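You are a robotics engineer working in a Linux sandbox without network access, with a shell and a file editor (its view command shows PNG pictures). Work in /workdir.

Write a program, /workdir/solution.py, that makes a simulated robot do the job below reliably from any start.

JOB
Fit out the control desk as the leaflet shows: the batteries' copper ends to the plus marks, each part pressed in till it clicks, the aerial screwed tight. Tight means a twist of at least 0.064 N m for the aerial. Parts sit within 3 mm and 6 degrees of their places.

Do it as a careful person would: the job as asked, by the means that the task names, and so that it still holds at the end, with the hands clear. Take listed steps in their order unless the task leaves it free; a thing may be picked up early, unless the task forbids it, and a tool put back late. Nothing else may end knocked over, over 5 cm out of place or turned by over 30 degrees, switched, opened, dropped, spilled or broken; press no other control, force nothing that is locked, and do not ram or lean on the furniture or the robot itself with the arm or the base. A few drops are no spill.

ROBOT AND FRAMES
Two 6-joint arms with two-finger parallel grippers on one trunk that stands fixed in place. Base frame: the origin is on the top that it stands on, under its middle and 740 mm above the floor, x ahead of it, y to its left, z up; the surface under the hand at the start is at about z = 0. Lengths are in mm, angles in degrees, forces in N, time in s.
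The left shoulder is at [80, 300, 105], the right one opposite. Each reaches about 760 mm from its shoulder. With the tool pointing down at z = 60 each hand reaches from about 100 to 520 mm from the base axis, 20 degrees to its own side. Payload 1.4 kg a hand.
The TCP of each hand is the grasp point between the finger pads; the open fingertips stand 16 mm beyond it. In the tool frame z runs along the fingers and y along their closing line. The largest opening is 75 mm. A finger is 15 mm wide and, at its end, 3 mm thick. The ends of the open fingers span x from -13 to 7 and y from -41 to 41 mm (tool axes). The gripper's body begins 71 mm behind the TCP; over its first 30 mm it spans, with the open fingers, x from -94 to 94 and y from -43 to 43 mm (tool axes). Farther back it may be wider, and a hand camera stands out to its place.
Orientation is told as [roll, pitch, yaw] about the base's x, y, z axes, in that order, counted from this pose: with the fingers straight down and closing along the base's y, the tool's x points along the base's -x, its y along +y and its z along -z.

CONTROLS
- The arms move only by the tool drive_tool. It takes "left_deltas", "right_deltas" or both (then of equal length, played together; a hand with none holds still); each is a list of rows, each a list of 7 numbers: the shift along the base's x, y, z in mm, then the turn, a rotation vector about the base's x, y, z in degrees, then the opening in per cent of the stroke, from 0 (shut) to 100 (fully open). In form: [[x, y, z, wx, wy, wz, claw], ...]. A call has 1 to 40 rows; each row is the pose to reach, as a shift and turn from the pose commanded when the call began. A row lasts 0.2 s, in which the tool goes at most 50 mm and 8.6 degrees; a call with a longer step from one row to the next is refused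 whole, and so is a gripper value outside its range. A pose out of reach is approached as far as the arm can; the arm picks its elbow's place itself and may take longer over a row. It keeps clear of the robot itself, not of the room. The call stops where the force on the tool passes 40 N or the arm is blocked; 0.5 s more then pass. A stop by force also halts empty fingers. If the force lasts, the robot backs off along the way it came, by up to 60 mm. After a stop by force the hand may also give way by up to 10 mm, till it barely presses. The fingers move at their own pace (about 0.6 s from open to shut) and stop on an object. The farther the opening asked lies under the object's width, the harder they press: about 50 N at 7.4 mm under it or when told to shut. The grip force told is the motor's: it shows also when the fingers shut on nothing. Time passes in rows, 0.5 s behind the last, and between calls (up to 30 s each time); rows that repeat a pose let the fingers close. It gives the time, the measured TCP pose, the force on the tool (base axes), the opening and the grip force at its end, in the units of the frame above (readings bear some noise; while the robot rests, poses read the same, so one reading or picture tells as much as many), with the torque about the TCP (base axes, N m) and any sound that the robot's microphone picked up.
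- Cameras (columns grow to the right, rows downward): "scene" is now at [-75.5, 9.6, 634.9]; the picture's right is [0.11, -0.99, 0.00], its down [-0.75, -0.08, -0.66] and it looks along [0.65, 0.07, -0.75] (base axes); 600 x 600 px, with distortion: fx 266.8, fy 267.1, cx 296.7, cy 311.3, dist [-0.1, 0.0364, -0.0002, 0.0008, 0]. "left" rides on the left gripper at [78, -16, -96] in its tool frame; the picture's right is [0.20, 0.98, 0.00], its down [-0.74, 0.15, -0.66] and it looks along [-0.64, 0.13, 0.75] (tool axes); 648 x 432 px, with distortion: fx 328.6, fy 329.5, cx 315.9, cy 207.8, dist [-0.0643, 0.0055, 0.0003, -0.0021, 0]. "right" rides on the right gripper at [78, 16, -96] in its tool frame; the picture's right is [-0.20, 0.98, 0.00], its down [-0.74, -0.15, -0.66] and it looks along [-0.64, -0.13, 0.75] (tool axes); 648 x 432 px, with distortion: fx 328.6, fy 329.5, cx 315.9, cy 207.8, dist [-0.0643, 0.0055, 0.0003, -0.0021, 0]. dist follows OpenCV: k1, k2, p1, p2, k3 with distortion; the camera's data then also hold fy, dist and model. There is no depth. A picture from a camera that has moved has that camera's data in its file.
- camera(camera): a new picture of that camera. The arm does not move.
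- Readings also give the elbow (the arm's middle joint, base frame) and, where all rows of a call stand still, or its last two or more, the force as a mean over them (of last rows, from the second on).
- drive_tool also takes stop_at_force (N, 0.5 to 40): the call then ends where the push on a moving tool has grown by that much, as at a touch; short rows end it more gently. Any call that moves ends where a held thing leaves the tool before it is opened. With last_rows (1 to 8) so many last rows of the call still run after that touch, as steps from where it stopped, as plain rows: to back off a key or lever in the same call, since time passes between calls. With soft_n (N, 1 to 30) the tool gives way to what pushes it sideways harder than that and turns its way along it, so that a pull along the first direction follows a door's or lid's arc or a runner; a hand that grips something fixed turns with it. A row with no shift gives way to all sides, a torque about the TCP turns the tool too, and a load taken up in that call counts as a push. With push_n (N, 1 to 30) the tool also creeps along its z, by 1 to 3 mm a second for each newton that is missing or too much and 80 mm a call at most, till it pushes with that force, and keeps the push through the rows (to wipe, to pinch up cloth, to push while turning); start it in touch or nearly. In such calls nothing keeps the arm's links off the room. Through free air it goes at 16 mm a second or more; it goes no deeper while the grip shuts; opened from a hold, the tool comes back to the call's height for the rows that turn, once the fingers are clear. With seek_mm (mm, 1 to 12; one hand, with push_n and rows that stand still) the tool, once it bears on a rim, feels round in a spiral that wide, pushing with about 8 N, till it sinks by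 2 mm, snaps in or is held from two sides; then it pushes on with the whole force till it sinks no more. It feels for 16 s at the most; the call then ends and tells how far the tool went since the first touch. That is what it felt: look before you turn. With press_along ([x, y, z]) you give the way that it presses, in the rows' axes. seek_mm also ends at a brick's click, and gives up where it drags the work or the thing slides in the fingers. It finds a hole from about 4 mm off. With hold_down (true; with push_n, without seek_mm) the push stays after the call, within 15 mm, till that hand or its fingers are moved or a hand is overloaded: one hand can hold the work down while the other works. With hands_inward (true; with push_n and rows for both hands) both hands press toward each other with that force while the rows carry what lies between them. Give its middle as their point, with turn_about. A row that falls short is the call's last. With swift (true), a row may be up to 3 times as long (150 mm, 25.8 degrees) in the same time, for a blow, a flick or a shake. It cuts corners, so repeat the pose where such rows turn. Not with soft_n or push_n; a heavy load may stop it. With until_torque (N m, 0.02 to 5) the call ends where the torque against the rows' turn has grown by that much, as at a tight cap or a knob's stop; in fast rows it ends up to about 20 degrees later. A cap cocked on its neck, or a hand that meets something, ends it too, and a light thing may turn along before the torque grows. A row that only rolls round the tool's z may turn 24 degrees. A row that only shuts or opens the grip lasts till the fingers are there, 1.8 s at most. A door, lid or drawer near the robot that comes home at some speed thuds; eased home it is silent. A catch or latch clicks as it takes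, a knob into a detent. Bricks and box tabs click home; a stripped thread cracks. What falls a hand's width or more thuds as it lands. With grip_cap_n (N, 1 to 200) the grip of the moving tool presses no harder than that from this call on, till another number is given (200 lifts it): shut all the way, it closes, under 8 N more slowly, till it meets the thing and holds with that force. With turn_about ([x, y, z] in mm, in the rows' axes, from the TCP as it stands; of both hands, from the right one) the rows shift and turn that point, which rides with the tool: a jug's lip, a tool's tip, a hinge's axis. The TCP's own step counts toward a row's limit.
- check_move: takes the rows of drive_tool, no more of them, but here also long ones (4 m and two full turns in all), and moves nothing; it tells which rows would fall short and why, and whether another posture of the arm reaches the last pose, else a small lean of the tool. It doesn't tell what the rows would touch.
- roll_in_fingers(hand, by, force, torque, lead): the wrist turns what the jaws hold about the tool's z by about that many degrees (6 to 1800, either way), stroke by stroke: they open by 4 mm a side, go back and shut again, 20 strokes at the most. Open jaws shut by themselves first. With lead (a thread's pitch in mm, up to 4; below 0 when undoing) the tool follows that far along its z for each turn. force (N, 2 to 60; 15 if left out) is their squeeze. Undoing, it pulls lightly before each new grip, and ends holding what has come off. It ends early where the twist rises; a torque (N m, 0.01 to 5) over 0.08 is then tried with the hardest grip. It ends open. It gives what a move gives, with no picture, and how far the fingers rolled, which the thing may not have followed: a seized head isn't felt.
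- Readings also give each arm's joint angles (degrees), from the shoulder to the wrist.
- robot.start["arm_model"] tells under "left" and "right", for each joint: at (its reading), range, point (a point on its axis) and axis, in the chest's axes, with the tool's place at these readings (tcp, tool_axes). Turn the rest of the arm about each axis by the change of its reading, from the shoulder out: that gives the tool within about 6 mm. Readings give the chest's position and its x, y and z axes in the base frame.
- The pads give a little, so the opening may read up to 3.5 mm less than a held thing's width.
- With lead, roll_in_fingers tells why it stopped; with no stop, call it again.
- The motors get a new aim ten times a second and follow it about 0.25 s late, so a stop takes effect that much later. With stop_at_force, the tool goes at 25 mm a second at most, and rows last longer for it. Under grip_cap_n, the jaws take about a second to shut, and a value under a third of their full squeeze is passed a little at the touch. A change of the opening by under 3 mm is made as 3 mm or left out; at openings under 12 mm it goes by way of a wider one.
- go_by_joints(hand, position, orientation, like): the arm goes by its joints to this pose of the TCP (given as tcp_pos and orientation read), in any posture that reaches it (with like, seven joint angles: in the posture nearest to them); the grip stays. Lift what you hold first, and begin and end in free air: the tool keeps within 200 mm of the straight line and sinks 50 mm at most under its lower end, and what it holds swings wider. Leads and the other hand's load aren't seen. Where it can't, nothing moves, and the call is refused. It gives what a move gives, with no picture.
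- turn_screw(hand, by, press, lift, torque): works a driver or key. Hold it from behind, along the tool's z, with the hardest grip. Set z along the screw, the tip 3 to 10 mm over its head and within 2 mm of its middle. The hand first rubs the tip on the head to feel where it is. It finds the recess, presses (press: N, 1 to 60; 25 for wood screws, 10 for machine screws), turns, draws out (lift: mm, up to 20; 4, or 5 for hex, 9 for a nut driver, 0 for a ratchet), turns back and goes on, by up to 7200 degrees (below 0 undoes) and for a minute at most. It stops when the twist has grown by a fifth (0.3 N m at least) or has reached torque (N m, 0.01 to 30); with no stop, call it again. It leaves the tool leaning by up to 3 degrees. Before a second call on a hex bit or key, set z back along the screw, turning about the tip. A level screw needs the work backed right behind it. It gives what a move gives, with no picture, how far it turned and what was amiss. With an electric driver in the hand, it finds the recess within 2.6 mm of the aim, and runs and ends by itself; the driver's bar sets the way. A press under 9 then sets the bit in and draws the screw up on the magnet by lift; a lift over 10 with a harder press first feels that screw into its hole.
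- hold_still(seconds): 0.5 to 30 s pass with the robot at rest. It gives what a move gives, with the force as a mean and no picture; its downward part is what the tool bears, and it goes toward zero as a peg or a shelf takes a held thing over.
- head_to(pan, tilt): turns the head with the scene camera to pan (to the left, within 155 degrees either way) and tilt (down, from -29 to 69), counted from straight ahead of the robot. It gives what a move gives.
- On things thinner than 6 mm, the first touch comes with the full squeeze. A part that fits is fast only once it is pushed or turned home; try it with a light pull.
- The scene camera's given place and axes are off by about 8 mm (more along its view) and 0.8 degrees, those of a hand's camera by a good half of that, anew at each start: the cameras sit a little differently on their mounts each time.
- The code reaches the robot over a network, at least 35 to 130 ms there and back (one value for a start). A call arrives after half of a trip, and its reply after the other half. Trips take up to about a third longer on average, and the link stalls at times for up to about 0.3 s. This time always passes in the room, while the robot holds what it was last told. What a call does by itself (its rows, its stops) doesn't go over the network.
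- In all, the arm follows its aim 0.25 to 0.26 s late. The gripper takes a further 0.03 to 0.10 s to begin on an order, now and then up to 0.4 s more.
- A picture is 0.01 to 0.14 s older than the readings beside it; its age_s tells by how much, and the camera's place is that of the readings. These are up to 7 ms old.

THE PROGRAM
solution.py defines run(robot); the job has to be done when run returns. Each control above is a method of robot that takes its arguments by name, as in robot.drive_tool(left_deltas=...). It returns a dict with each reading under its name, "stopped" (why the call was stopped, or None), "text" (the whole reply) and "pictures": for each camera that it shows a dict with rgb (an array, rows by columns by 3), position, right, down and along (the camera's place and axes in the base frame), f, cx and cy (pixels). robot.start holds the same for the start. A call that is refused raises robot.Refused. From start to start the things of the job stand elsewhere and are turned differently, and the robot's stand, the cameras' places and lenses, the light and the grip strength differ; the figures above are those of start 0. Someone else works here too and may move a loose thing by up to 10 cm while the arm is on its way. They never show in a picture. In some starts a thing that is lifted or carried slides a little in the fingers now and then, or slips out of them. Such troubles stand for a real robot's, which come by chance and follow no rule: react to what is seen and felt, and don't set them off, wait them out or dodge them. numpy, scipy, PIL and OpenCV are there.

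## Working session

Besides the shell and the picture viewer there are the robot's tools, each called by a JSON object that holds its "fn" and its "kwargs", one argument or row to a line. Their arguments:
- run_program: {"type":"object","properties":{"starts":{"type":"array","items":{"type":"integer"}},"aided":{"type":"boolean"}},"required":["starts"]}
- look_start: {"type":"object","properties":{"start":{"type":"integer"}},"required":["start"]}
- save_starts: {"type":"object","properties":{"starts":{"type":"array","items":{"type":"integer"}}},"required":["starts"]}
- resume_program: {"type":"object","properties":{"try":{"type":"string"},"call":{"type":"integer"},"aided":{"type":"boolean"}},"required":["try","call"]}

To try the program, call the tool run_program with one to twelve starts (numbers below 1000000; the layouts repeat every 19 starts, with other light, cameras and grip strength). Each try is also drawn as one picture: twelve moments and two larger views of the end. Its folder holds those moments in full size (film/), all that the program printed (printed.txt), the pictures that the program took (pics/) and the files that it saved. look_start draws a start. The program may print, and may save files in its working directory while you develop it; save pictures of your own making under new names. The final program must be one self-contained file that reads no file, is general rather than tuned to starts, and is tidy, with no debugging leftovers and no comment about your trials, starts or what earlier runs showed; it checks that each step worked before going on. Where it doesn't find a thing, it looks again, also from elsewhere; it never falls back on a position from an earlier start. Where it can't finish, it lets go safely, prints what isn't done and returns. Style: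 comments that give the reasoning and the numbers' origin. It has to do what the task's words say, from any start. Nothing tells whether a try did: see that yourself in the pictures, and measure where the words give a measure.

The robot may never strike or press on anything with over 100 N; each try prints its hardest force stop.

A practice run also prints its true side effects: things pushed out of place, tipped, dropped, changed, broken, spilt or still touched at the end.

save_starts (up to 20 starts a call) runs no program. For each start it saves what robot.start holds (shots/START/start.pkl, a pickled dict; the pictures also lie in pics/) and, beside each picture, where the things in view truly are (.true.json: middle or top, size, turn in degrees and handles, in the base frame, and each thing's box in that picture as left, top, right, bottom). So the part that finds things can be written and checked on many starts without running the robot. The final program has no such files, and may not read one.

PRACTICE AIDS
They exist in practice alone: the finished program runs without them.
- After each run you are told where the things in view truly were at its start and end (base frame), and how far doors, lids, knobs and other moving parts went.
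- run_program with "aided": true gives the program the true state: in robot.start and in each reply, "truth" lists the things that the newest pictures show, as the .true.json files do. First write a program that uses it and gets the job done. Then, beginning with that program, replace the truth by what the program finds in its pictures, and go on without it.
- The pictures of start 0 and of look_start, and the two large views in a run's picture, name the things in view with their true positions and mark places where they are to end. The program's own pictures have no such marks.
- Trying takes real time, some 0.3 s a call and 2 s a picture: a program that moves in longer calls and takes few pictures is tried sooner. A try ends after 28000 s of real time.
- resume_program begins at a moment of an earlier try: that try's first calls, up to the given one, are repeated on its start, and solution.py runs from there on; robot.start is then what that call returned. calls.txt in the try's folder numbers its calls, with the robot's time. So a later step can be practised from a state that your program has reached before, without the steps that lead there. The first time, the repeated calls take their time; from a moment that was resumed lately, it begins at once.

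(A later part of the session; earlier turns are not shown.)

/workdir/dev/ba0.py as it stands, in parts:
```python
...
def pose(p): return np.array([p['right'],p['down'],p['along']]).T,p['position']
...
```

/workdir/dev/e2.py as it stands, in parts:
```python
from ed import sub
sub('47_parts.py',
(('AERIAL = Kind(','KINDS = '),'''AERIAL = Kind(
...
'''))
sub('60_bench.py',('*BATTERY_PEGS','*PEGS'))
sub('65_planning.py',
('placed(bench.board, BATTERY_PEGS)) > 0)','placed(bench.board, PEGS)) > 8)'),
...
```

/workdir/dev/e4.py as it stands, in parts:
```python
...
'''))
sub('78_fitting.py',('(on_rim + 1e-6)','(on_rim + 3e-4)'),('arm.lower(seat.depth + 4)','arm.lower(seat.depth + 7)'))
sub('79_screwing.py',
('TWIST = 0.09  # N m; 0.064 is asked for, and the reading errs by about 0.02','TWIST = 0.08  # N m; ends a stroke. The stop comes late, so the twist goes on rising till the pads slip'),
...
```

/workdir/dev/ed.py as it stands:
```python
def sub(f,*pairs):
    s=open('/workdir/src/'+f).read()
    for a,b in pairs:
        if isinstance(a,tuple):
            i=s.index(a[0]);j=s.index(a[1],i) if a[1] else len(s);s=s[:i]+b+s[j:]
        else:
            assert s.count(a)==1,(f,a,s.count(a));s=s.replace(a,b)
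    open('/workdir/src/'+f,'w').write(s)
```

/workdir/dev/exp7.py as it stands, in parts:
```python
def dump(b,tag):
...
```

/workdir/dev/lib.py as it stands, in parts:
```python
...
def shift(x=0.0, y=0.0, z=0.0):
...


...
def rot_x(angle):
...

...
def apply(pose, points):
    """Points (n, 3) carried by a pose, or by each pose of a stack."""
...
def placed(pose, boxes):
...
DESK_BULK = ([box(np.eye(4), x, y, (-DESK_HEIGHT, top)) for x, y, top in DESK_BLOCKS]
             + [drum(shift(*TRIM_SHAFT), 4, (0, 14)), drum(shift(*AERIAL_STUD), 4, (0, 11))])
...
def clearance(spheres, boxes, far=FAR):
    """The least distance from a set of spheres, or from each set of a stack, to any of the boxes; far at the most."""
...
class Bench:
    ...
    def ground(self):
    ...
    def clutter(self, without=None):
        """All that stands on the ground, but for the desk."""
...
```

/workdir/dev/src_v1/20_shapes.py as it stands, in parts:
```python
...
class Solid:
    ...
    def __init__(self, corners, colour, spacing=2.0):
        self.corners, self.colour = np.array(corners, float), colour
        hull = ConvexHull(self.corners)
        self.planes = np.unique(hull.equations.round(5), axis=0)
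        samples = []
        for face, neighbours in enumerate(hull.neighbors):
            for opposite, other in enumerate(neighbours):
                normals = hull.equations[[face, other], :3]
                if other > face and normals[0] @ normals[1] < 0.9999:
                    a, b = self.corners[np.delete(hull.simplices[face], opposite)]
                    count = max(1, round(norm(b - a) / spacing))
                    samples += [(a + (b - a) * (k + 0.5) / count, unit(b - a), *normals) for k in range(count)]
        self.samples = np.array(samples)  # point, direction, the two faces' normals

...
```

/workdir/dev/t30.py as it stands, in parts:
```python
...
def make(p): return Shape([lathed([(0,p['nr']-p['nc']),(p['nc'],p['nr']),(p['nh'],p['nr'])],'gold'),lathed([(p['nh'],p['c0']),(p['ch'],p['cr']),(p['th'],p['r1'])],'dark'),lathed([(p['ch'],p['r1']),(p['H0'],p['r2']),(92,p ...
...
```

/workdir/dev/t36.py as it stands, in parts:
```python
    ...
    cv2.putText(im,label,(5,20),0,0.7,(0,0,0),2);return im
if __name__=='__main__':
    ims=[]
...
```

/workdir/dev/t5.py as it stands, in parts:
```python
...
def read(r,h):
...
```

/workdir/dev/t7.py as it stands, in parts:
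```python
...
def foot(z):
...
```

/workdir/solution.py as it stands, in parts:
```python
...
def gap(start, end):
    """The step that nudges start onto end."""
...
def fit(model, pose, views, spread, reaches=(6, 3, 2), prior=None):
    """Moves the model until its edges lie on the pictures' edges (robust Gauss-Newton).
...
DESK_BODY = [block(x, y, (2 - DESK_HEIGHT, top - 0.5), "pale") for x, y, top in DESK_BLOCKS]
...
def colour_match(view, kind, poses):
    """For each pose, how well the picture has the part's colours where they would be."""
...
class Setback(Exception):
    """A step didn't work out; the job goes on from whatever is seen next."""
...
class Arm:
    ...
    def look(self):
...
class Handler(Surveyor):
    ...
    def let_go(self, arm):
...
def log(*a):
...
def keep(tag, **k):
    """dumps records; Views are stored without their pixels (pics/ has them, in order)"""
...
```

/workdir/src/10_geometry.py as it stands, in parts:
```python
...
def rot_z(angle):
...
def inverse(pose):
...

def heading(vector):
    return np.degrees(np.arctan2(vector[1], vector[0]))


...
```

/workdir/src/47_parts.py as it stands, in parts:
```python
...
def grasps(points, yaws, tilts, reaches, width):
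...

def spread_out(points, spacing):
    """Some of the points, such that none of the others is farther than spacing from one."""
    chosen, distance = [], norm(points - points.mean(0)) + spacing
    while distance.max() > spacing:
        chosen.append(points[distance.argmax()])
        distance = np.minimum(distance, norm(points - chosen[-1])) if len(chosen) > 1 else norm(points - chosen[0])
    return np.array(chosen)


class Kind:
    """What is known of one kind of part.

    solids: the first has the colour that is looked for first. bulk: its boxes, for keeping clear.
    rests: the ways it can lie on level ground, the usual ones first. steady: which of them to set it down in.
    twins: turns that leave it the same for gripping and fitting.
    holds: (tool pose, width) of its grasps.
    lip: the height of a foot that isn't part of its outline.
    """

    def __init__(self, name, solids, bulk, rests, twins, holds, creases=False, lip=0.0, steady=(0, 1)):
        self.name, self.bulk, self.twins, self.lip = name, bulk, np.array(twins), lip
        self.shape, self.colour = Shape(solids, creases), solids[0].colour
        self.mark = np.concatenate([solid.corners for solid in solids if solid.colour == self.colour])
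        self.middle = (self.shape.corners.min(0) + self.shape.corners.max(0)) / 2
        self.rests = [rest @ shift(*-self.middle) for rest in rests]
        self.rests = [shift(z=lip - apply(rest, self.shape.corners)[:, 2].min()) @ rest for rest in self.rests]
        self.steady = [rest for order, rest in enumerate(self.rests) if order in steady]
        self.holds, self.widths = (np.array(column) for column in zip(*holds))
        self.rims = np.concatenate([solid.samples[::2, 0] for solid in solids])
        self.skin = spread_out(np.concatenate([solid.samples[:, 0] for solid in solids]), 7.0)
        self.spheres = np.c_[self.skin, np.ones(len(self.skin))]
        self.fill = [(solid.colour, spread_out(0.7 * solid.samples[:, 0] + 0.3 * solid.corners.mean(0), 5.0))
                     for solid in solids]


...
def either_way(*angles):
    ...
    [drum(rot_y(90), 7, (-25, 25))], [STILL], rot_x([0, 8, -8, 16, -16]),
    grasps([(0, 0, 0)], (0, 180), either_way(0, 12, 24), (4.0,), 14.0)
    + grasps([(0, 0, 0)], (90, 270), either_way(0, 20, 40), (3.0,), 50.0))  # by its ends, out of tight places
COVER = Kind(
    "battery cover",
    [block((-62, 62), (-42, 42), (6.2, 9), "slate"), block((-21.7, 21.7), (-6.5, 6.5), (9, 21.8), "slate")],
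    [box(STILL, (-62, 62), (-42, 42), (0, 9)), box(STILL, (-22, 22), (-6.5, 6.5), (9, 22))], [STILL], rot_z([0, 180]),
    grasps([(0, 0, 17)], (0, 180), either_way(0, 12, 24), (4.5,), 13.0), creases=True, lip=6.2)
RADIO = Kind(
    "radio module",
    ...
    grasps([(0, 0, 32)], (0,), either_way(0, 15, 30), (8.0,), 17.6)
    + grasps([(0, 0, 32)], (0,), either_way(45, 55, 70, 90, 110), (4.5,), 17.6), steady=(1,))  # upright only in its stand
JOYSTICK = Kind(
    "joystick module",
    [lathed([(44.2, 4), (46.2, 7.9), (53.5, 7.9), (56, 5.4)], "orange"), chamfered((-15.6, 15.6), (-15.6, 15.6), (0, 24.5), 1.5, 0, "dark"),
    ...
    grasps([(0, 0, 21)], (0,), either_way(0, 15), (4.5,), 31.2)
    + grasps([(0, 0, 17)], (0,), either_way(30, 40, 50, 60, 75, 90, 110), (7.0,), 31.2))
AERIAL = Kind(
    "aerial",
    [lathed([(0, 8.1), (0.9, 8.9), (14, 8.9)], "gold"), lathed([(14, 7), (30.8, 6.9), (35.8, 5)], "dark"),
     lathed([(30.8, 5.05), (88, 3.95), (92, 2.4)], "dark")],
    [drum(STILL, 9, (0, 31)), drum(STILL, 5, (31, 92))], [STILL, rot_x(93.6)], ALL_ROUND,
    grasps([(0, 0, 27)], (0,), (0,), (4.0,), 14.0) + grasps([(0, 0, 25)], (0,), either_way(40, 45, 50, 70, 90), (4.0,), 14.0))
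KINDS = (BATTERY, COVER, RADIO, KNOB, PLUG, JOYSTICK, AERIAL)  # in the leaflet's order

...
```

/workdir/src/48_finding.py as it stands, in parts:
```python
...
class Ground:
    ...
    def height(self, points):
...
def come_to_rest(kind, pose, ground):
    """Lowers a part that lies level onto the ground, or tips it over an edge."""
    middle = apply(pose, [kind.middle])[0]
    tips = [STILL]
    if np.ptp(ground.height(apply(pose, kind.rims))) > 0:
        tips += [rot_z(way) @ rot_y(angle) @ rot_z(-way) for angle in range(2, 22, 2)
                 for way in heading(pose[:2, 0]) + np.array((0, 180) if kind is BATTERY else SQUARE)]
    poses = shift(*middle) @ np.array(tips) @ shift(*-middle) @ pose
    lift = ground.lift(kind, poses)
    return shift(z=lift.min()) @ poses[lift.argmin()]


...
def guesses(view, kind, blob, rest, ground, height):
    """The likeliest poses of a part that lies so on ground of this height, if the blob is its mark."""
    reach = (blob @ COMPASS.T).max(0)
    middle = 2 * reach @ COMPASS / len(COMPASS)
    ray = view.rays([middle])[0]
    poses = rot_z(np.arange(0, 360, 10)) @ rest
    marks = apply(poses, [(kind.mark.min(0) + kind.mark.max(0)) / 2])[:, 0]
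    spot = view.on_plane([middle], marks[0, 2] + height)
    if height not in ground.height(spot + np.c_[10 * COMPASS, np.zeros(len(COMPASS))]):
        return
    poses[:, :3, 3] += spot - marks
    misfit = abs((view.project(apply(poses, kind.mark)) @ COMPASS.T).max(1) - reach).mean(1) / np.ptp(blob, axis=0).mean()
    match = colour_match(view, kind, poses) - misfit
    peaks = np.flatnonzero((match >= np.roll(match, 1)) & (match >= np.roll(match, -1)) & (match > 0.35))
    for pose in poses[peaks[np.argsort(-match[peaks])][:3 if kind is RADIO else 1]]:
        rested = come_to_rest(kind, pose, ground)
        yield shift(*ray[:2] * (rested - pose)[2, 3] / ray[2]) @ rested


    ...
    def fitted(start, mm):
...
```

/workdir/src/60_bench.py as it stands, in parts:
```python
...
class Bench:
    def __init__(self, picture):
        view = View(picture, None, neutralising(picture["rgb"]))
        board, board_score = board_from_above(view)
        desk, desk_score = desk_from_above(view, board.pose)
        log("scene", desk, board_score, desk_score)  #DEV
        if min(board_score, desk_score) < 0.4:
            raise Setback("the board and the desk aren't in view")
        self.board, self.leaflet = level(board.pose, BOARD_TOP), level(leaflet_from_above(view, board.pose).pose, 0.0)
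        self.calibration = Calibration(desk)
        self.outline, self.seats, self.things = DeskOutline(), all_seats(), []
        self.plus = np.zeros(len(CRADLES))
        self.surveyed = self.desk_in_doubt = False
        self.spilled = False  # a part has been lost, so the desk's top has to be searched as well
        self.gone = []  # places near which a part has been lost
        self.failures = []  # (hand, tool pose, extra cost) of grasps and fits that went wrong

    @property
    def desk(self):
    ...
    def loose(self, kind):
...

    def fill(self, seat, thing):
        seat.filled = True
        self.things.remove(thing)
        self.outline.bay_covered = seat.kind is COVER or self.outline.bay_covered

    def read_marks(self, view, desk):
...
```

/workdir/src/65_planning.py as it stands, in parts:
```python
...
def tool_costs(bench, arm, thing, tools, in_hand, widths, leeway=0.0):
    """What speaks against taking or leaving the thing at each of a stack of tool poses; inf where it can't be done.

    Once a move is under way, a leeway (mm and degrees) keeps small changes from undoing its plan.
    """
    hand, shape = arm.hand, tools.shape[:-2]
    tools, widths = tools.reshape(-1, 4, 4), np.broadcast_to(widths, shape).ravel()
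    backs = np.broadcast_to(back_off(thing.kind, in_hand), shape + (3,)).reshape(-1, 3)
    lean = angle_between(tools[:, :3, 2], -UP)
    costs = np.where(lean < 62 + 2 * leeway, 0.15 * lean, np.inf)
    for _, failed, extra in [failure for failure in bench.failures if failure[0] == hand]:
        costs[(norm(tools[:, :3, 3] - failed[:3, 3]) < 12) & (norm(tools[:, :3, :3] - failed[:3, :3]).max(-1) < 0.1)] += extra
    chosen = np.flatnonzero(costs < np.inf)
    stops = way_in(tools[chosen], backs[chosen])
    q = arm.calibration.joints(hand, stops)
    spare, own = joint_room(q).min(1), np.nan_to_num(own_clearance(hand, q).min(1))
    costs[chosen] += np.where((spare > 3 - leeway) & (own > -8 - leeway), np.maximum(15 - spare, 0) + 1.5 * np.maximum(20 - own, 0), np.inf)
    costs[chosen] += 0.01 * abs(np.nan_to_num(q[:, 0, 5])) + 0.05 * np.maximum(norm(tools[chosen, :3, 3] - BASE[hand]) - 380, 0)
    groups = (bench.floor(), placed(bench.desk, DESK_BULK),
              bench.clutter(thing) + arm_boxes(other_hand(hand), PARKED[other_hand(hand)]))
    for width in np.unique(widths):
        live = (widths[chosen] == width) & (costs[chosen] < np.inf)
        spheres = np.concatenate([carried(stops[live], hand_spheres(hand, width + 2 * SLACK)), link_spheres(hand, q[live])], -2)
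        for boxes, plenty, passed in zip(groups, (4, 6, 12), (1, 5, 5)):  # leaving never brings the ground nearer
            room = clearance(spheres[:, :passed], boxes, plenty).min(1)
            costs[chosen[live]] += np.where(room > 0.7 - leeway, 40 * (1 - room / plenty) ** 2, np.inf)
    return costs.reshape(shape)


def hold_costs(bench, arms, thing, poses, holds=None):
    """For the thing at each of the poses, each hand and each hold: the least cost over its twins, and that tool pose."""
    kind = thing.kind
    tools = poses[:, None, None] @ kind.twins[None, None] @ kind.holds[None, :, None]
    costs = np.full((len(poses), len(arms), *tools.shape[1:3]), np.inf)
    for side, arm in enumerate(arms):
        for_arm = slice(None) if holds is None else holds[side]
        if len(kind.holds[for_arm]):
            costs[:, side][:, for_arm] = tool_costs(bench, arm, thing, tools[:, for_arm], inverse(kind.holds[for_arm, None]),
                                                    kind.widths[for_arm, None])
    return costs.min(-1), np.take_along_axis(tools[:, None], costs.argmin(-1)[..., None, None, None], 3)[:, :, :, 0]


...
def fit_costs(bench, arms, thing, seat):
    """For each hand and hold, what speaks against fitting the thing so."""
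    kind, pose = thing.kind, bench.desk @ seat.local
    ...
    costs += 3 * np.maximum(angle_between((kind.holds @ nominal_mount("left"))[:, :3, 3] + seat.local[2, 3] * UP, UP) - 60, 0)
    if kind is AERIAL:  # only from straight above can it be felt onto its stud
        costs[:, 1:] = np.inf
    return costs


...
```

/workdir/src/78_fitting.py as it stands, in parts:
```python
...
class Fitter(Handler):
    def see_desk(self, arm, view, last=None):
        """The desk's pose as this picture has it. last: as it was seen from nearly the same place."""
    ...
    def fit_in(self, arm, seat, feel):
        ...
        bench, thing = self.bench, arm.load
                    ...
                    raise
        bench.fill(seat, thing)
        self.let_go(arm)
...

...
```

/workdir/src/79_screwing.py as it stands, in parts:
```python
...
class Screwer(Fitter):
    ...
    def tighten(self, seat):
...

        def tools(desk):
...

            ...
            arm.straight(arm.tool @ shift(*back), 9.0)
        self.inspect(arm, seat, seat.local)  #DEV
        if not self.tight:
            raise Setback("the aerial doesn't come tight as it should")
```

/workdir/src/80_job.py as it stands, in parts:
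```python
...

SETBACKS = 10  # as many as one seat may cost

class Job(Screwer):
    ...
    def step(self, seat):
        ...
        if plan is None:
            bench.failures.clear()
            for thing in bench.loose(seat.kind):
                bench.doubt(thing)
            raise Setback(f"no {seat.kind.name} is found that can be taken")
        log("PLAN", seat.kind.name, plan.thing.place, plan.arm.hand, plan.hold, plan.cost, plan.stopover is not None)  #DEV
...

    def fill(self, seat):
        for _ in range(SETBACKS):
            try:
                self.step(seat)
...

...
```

```bash
cd /workdir/dev && python3 - <<'E'
from ed import sub
sub('47_parts.py',
("    holds: (tool pose, width) of its grasps.\n","    holds: (tool pose, width) of the grasps with which it can be fitted. spare: those that only serve to move it.\n"),
("rests, twins, holds, creases=False","rests, twins, holds, spare=(), creases=False"),
("        self.rests = [rest @ shift(*-self.middle) for rest in rests]\n",
 "        self.centre = np.average([solid.corners.mean(0) for solid in solids], 0, [solid.volume for solid in solids])  # of mass\n"
 "        self.rests = [rest @ shift(*-self.middle) for rest in rests]\n"),
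("        self.holds, self.widths = (np.array(column) for column in zip(*holds))\n",
 "        self.holds, self.widths = (np.array(column) for column in zip(*holds, *spare))\n        self.fitting = len(holds)\n"),
("""either_way(0, 12, 24), (4.0,), 14.0)
    + grasps([(0, 0, 0)], (90, 270), either_way(0, 20, 40), (3.0,), 50.0))  # by its ends, out of tight places
""","""either_way(0, 12, 24), (4.0,), 14.0),
    spare=grasps([(0, 0, 0)], (90, 270), either_way(0, 20, 40), (3.0,), 50.0)
    + grasps([(-14, 0, 0), (14, 0, 0)], (0, 180), either_way(0, 20, 40), (3.0,), 14.0))
"""),
("""either_way(45, 55, 70, 90, 110), (4.5,), 17.6), steady=(1,))  # upright only in its stand
""","""either_way(45, 55, 70, 90, 110), (4.5,), 17.6),
    spare=grasps([(0, 0, 15)], (0,), either_way(60, 90, 120), (4.0,), 17.2) + endwise(36.0), steady=(1,))  # upright only in its stand
"""),
("""either_way(30, 40, 50, 60, 75, 90, 110), (7.0,), 31.2))
""","""either_way(30, 40, 50, 60, 75, 90, 110), (7.0,), 31.2),
    spare=endwise(56.0))
"""),
("""(4.0,), 14.0) + grasps([(0, 0, 25)], (0,), either_way(40, 45, 50, 70, 90), (4.0,), 14.0))
""","""(4.0,), 14.0),  # only from straight above can it be felt onto its stud
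    spare=grasps([(0, 0, 25)], (0,), either_way(40, 45, 50, 70, 90), (4.0,), 14.0))
"""),
("def spread_out(",'''def endwise(length):
    """The grasps that take a lying part by its top and its foot."""
    return [(shift(z=length / 2) @ rot_x(90) @ tool, width) for tool, width in grasps([(0, 0, 0)], (0, 180), (0,), (4.0,), length)]


def spread_out('''))
sub('20_shapes.py',("        self.planes = np.unique(hull.equations.round(5), axis=0)\n","        self.planes, self.volume = np.unique(hull.equations.round(5), axis=0), hull.volume\n"))
sub('48_finding.py',("""    middle = apply(pose, [kind.middle])[0]
    tips""","""    centre = apply(pose, [kind.centre])[0]
    tips"""),("shift(*middle) @ np.array(tips) @ shift(*-middle) @ pose","shift(*centre) @ np.array(tips) @ shift(*-centre) @ pose"))
sub('65_planning.py',("""    if kind is AERIAL:  # only from straight above can it be felt onto its stud
        costs[:, 1:] = np.inf
""","""    costs[:, kind.fitting:] = np.inf
"""))
E
python3 build.py; python3 -c "
from data import *
for k in KINDS: print(k.name,k.centre,k.middle,len(k.holds))"
(python3 t15.py 0 1 2 3 4 5 6 7 8 9 > /tmp/a.txt &  python3 t15.py 10 11 12 13 14 15 16 17 18 > /tmp/b.txt; wait; cat /tmp/a.txt /tmp/b.txt)
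```

```text
battery [-3.4 -0.   0. ] [-0.7  0.   0. ] 40
battery cover [0.  0.  9.1] [ 0.  0. 14.] 10
radio module [-0.7  0.6 17.4] [ 0.   2.2 17. ] 36
trim knob [-0.   0.  10.4] [0.  0.  9.5] 11
arming plug [-0.  -0.  22.5] [ 0.  0. 18.] 23
joystick module [-0.  -0.  16.2] [ 0.  0. 28.] 19
aerial [-0.  -0.  35.4] [ 0.  0. 46.] 11
0 bat:l0/6 bat:l0/7 bat:l2/29 bat:l2/32 bat:r2/11 rad:r27/168>r16/112>l0/10 tri:l2/10 arm:r7/88 joy:l5/162>l2/40 joy:l18/164>r5/102>r0/24 aer:l0/6 11s
1 bat:l5/6 bat:l6/21 bat:l15/67>l5/6 bat:l20/67>l5/6 bat:r2/6 rad:r0/4 tri:l2/10 arm:r2/18 joy:r0/21 joy:l11/167>l7/114>l0/29 aer:l0/6 9s
2 bat:l0/6 bat:l0/6 bat:l0/27 bat:none bat:r3/25 rad:r1/23 tri:l0/7 arm:r12/101>l8/40 joy:r5/104>l0/23 joy:l13/176>r5/113>l1/39 aer:l0/2 7s
3 bat:l5/9 bat:l5/11 bat:l0/25 bat:l0/26 bat:r0/3 rad:r20/147>r16/86>r0/4 tri:r2/5 arm:r1/17 joy:l5/103>l0/27 joy:r18/172>r5/111>r0/36 aer:l0/5 9s
4 bat:l0/14 bat:l0/22 bat:l1/35 bat:l35/68>r5/7 bat:r2/4 rad:r20/150>r16/89>l1/14 tri:r2/5 arm:r0/4 joy:l0/27 joy:r17/160>r7/99>r0/16 aer:l0/12 9s
5 bat:l0/6 bat:l0/14 bat:l0/30 bat:l35/81>l0/18 bat:r0/2 rad:r0/6 tri:r0/7 arm:r21/123>l8/53 joy:r5/98>r0/16 joy:r5/106>r0/16 aer:l0/3 16s
6 bat:l0/12 bat:l0/27 bat:l0/16 bat:l0/34 bat:r2/5 rad:r1/14 tri:r2/7 arm:FAIL[ 220. -289.] joy:r1/40 joy:l13/156>r5/95>r0/19 aer:l0/8 7s
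7 bat:l5/6 bat:l5/8 bat:l5/12 bat:l5/14 bat:r2/5 rad:r29/155>l16/80>l9/6 tri:l2/9 arm:r17/174>r7/93 joy:l5/127>l0/24 joy:r18/174>r7/117>l0/29 aer:l0/4 21s
8 bat:l0/6 bat:l0/15 bat:l5/17 bat:l0/45 bat:r2/4 rad:r27/168>r16/85>l9/5 tri:r2/8 arm:r2/15 joy:r0/17 joy:r5/128>r1/39 aer:l0/3 7s
9 bat:l0/6 bat:l0/26 bat:l5/52 bat:l38/176>l0/5 bat:r2/5 rad:r5/116>r9/20 tri:r0/5 arm:r22/139>r8/78 joy:l14/159>l7/98>l0/16 joy:r14/154>r5/92>r0/17 aer:l0/4 18s
10 bat:l0/6 bat:l0/13 bat:l0/26 bat:l10/69>l0/8 bat:r2/7 rad:l5/126>l0/21 tri:r2/8 arm:r22/102>r8/40 joy:r5/128>l0/32 joy:l11/171>l7/107>r0/21 aer:l0/6 12s
11 bat:l0/6 bat:l0/7 bat:l6/33 bat:l15/69>l0/6 bat:r2/10 rad:r1/14 tri:l0/3 arm:l22/118>l8/39 joy:l5/102>l0/16 joy:l5/107>l0/26 aer:l0/2 7s
12 bat:r7/37 bat:r5/41 bat:l27/77>l0/6 bat:l35/88>l0/9 bat:r2/7 rad:r1/24 tri:r2/8 arm:r2/8 joy:l18/153>l5/92>l0/17 joy:r17/167>r5/100>r0/21 aer:l0/6 14s
13 bat:l0/21 bat:l2/34 bat:r5/45 bat:l0/72 bat:r0/3 rad:r27/175>l5/115>l1/15 tri:r2/5 arm:r0/3 joy:r10/180>l5/97>l0/22 joy:r18/155>r7/108>r0/15 aer:l0/11 10s
14 bat:r0/8 bat:l0/24 bat:l0/37 bat:l17/80>r5/15 bat:r2/6 rad:r20/108>l5/39 tri:r0/6 arm:r1/13 joy:r13/165>r7/105>l0/19 joy:r5/142>r0/16 aer:l0/3 11s
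15 bat:l0/5 bat:l0/10 bat:l0/8 bat:l19/140>r5/6 bat:r2/5 rad:r1/14 tri:r2/7 arm:r21/110>r8/41 joy:l18/157>l5/103>l0/18 joy:r17/172>r5/96>r0/18 aer:l0/3 12s
16 bat:l5/7 bat:l0/13 bat:l5/8 bat:l5/32 bat:r3/13 rad:l20/152>l16/82>l9/7 tri:l0/1 arm:l2/9 joy:l5/95>l0/16 joy:l11/165>l5/96>l0/21 aer:l0/2 9s
17 bat:l0/6 bat:l0/10 bat:l0/29 bat:l10/75>l0/13 bat:r2/5 rad:r27/107>l8/46 tri:r2/8 arm:r2/11 joy:l7/99>l0/17 joy:r17/173>r5/112>r1/38 aer:l0/3 10s
18 bat:l0/20 bat:l0/49 bat:l16/72>r5/7 bat:l35/69>r5/6 bat:r2/5 rad:r25/169>r16/98>l1/16 tri:r2/10 arm:r22/103>r8/39 joy:r1/38 joy:l13/163>r5/96>r0/16 aer:l0/12 16s
```

```bash
cd /workdir/dev && python3 - <<'E'
from ed import sub
sub('47_parts.py',
("""        self.middle = (self.shape.corners.min(0) + self.shape.corners.max(0)) / 2
        self.centre = np.average([solid.corners.mean(0) for solid in solids], 0,""","""        self.middle = middle_of(self.shape.corners)
        self.centre = np.average([middle_of(solid.corners) for solid in solids], 0,"""))
sub('48_finding.py',("[(kind.mark.min(0) + kind.mark.max(0)) / 2]","[middle_of(kind.mark)]"))
sub('10_geometry.py',("def heading(vector):","def middle_of(points):\n    return (points.min(0) + points.max(0)) / 2\n\n\ndef heading(vector):"))
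sub('65_planning.py',("    return costs.min(-1), np.take_along_axis","    costs[:, :, kind.fitting:] += 10  # the spare holds are less firm\n    return costs.min(-1), np.take_along_axis"))
E
python3 build.py; cat > t39.py <<'E'
# random placements: how many can't be taken at all
from t36 import *
from multiprocessing import Pool
def one(s):
    rng=np.random.default_rng(s);b,arms=make(s%19);out=[];allth=list(b.things)
    for th in allth:
        kind=th.kind;old=th.pose
        b.things=[t for t in allth if KINDS.index(t.kind)>KINDS.index(kind) or t is th]
        for n in range(6):
            for _ in range(50):
                rest=kind.rests[rng.integers(min(2,len(kind.rests)))]
                a=rng.uniform(0,6.283);r=rng.uniform(30,110);p=old[:3,3]+[r*np.cos(a),r*np.sin(a),0];p[2]=0
                G=b.ground();pose=come_to_rest(kind,shift(p[0],p[1],G.height(p))@rot_z(rng.uniform(0,360))@rest,G)
                sp=np.c_[apply(pose,kind.rims),np.zeros(len(kind.rims))]
                if clearance(sp,placed(b.desk,DESK_BULK)+b.clutter(th))>2: break
            th.pose=pose;c=hold_costs(b,arms,th,pose[None])[0].min()
            loc=apply(inverse(b.board),[th.place])[0]
            out.append((kind.name,c,*th.place,*loc[:2],clearance(sp,placed(b.desk,DESK_BULK)),clearance(sp,b.clutter(th)),pose[2,2],s))
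        th.pose=old
    return out
if __name__=='__main__':
    R=sum(Pool(2).map(one,range(19)),[]);pickle.dump(R,open('/tmp/r39.pkl','wb'))
    for n in K:
        r=np.array([x[1:] for x in R if x[0]==n]);bad=r[r[:,0]==np.inf]
        print(n,len(r),'fail',len(bad),'near desk',(bad[:,6]<25).sum(),'x<130',(bad[:,1]<130).sum(),'x>470',(bad[:,1]>470).sum())
        rest=bad[(bad[:,6]>=25)&(bad[:,1]>=130)&(bad[:,1]<=470)];print(rest[:8,1:])
E
time python3 t39.py
```

```text
battery 450 fail 4 near desk 0 x<130 2 x>470 2
[]
battery cover 114 fail 4 near desk 0 x<130 0 x>470 1
[[ 466.8 -244.2   22.4  146.8 -284.2   40.    40.     1.     9. ]
 [ 447.7 -311.6   20.6  127.7 -351.6   40.     5.9    1.    12. ]
 [ 467.6 -284.2   20.8  147.6 -324.2   40.    35.1    1.    15. ]]
radio module 114 fail 4 near desk 0 x<130 0 x>470 0
[[ 144.4 -271.8   21.5 -125.6 -311.8   40.    20.4    0.     1. ]
 [ 141.7 -229.    12.9 -178.3 -269.    40.    17.7    0.     7. ]
 [ 251.  -162.1   21.9  -69.  -202.1   35.1    3.5    0.     7. ]
 [ 269.3 -213.9   21.9  -50.7 -253.9   40.     2.     0.    10. ]]
trim knob 114 fail 6 near desk 1 x<130 3 x>470 0
[[ 252.  -385.    12.3  -68.  -325.    40.    40.    -0.1    4. ]
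 [ 283.8 -278.3   21.3  -31.2 -220.3   40.     3.8   -0.1   18. ]]
arming plug 114 fail 4 near desk 0 x<130 4 x>470 0
[]
joystick module 228 fail 4 near desk 0 x<130 0 x>470 3
[[329.7 235.   24.6   9.7 245.   40.    6.    0.    6. ]]
aerial 114 fail 5 near desk 0 x<130 0 x>470 0
[[281.8 372.6  12.  -42.  334.   40.   40.   -0.2   0. ]
 [288.3 345.6   9.7 -31.7 355.6  40.   30.   -0.1   6. ]
 [381.8 389.2  10.8  61.8 349.2  40.   39.7  -0.2   8. ]
 [331.4 358.3   6.7  11.4 318.3  40.   40.   -0.1  15. ]
 [350.1 506.6   6.7  30.1 366.6  40.   18.1  -0.1  16. ]]
real	1m5.104s
user	2m4.002s
sys	0m1.206s
```

```bash
cd /workdir && grep -H "SETBACK" runs/01[5-7]*/dev.txt | cut -c6-120; cat dev/lg.sh dev/seg.sh; ls runs/016_start19 runs/016_start19/film | head -40
```

```text
015_start0/dev.txt:SETBACK stopped in row 9 (left hand): the force on the tool passed its limit at 40 N (the readin
015_start11/dev.txt:SETBACK not in
016_start19/dev.txt:SETBACK the arm can't get that close to itself
016_start19/dev.txt:SETBACK a pose is out of reach
016_start19/dev.txt:SETBACK the fingers missed the aerial
016_start19/dev.txt:SETBACK the aerial isn't as it was last seen
016_start19/dev.txt:SETBACK no aerial is found that can be taken
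016_start19/dev.txt:SETBACK no aerial is found that can be taken
016_start19/dev.txt:SETBACK the aerial isn't as it was last seen
016_start19/dev.txt:SETBACK no aerial is found that can be taken
016_start19/dev.txt:SETBACK no aerial is found that can be taken
016_start19/dev.txt:SETBACK no aerial is found that can be taken
016_start19/dev.txt:SETBACK no aerial is found that can be taken
016_start20/dev.txt:SETBACK a pose is out of reach
016_start20/dev.txt:SETBACK stopped in row 4 (left hand): the held thing left the tool; the commanded pose is now t
016_start20/dev.txt:SETBACK the aerial has slipped out of the fingers
016_start20/dev.txt:SETBACK the aerial isn't as it was last seen
016_start20/dev.txt:SETBACK the fingers missed the aerial
016_start22/dev.txt:SETBACK the arm can't get that close to itself
016_start22/dev.txt:SETBACK the battery doesn't click home
016_start22/dev.txt:SETBACK row 1 steps farther than a row can; nothing moved
016_start22/dev.txt:SETBACK the aerial isn't as it was last seen
016_start22/dev.txt:SETBACK no aerial is found that can be taken
016_start22/dev.txt:SETBACK no aerial is found that can be taken
016_start22/dev.txt:SETBACK no aerial is found that can be taken
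016_start22/dev.txt:SETBACK no aerial is found that can be taken
016_start22/dev.txt:SETBACK no aerial is found that can be taken
016_start22/dev.txt:SETBACK the aerial isn't as it was last seen
016_start22/dev.txt:SETBACK stopped in row 2 (right hand): the force on the tool passed its limit at 42 N (the read
016_start22/dev.txt:SETBACK no aerial is found that can be taken
016_start23/dev.txt:SETBACK the arm can't get that close to itself
016_start23/dev.txt:SETBACK the arming plug doesn't click home
016_start23/dev.txt:SETBACK row 1 steps farther than a row can; nothing moved
016_start23/dev.txt:SETBACK the aerial isn't as it was last seen
016_start23/dev.txt:SETBACK no aerial is found that can be taken
016_start23/dev.txt:SETBACK no aerial is found that can be taken
016_start23/dev.txt:SETBACK the aerial isn't as it was last seen
016_start23/dev.txt:SETBACK no aerial is found that can be taken
016_start23/dev.txt:SETBACK no aerial is found that can be taken
016_start23/dev.txt:SETBACK the aerial isn't as it was last seen
016_start23/dev.txt:SETBACK no aerial is found that can be taken
016_start23/dev.txt:SETBACK no aerial is found that can be taken
016_start27/dev.txt:SETBACK the battery doesn't click home
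016_start27/dev.txt:SETBACK the fingers missed the aerial
016_start27/dev.txt:SETBACK no aerial is found that can be taken
016_start27/dev.txt:SETBACK the desk isn't where it was
016_start27/dev.txt:SETBACK the fingers missed the aerial
016_start27/dev.txt:SETBACK the arm fell short of a pose
016_start27/dev.txt:SETBACK no aerial is found that can be taken
016_start27/dev.txt:SETBACK no aerial is found that can be taken
016_start27/dev.txt:SETBACK no aerial is found that can be taken
016_start27/dev.txt:SETBACK the aerial isn't as it was last seen
016_start31/dev.txt:SETBACK the fingers met something on their way
017_start22/dev.txt:SETBACK no aerial is found that can be taken
017_start23/dev.txt:SETBACK the aerial doesn't come tight as it should
017_start37/dev.txt:SETBACK the aerial doesn't go onto its stud
#!/bin/bash
# lg.sh RUN [from-regex] : compact log
sed -n "/${2:-PLAN}/,\$p" /workdir/runs/$1/dev.txt | sed 's/ !! stops so far: [0-9]*\(, the hardest at [0-9]* N\)\?$//' | grep -v "^  #.* pic \|ease miss\|^   aim\|^   desk" | awk '!/^  #/ || /!!/' | cut -c1-${W:-170} | uniq
#!/bin/bash
# seg.sh RUN pattern before after
grep -F -m1 -B${3:-8} -A${4:-2} -- "$2" /workdir/runs/$1/dev.txt | sed 's/ !! stops so far.*$//' | grep -v " pic " | cut -c1-${W:-200}; echo
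runs/016_start19:
calls.txt
dev.txt
film
film.png
keep.pkl
pics
printed.txt
solution.py

runs/016_start19/film:
00_0s.png
01_58s.png
02_90s.png
03_131s.png
04_191s.png
05_240s.png
06_333s.png
07_411s.png
08_564s.png
09_775s.png
10_868s.png
11_1016s.png
```

```bash
cd /workdir/dev && python3 - <<'E'
from ed import sub
sub('47_parts.py',
("""    spare=grasps([(0, 0, 25)], (0,), either_way(40, 45, 50, 70, 90), (4.0,), 14.0))
""","""    spare=grasps([(0, 0, 25)], (0,), either_way(40, 45, 50, 70, 90), (4.0,), 14.0)
    + grasps([(0, 0, 44)], (0,), either_way(70, 90), (2.5,), 9.6))
"""),
("""either_way(0, 12, 24), (4.5,), 13.0), creases=True, lip=6.2)""","""either_way(0, 12, 24), (4.5,), 13.0),
    spare=grasps([(0, 0, 17)], (90, 270), either_way(0, 20, 40), (4.0,), 43.4), creases=True, lip=6.2)"""))
sub('65_planning.py',("""    hand, shape = arm.hand, tools.shape[:-2]
""","""    hand, shape, leeway = arm.hand, tools.shape[:-2], leeway + bench.leeway
"""))
sub('60_bench.py',("""that went wrong
""","""that went wrong
        self.leeway = 0.0  # by how much all margins have been cut, for a part that can't be taken otherwise
"""),
("""    def fill(self, seat, thing):
        seat.filled = True
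        self.things.remove(thing)
        self.outline.bay_covered = seat.kind is COVER or self.outline.bay_covered
""","""    def mark(self, seat, filled):
        seat.filled = filled
        if seat.kind is COVER:
            self.outline.bay_covered = filled
"""))
sub('78_fitting.py',(("        bench.fill(seat, thing)",None),'''        bench.mark(seat, True)
        bench.things.remove(thing)
        self.let_go(arm)
        self.inspect(arm, seat, local)

    def inspect(self, arm, seat, local):
        """Checks, with the hand clear, that the part has stayed in its seat."""
        bench, view = self.bench, arm.look()
        desk = self.see_desk(arm, view)
        view.blockers = [(DESK_BODY, desk)]
        found = fit(seat.kind.shape, desk @ local, [view], [0.7, 0.7, 4, 2, 2, 2], (8, 5, 3, 2))
        log("   seated", gap(desk @ local, found.pose), found.share, colour_match(view, seat.kind, found.pose))  #DEV
        keep("seated", view=view, kind=seat.kind.name, pose=found.pose, desk=desk, width=arm.width, tool=arm.tool)  #DEV
        if found.share + colour_match(view, seat.kind, found.pose) < 0.55:  # a part that is there gives 0.9 or more
            bench.mark(seat, False)
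            bench.spilled = True
            bench.gone.append(found.pose[:3, 3])
            raise Setback(f"the {seat.kind.name} hasn't stayed in its seat")
'''))
sub('79_screwing.py',("        self.inspect(arm, seat, seat.local)  #DEV\n","        self.inspect(arm, seat, seat.local)\n"))
sub('80_job.py',("SETBACKS = 10  # as many as one seat may cost","ATTEMPTS = 16  # as many moves as one seat may take"),
("range(SETBACKS)","range(ATTEMPTS)"),
("""            bench.failures.clear()
""","""            bench.failures.clear()
            if bench.loose(seat.kind):
                bench.leeway = min(bench.leeway + 1.5, 4.5)
"""),
("""    def fill(self, seat):
""","""    def fill(self, seat):
        self.bench.leeway = 0.0
"""))
E
grep -h "seated" ../runs/016*/dev.txt ../runs/017*/dev.txt | awk '{print $(NF-1)+$NF}' | sort -n | head -5; python3 build.py - && python3 -c "import ast;ast.parse(open('/workdir/solution.py').read())"
```

```text
1.09
1.09
1.15
1.18
1.18
```

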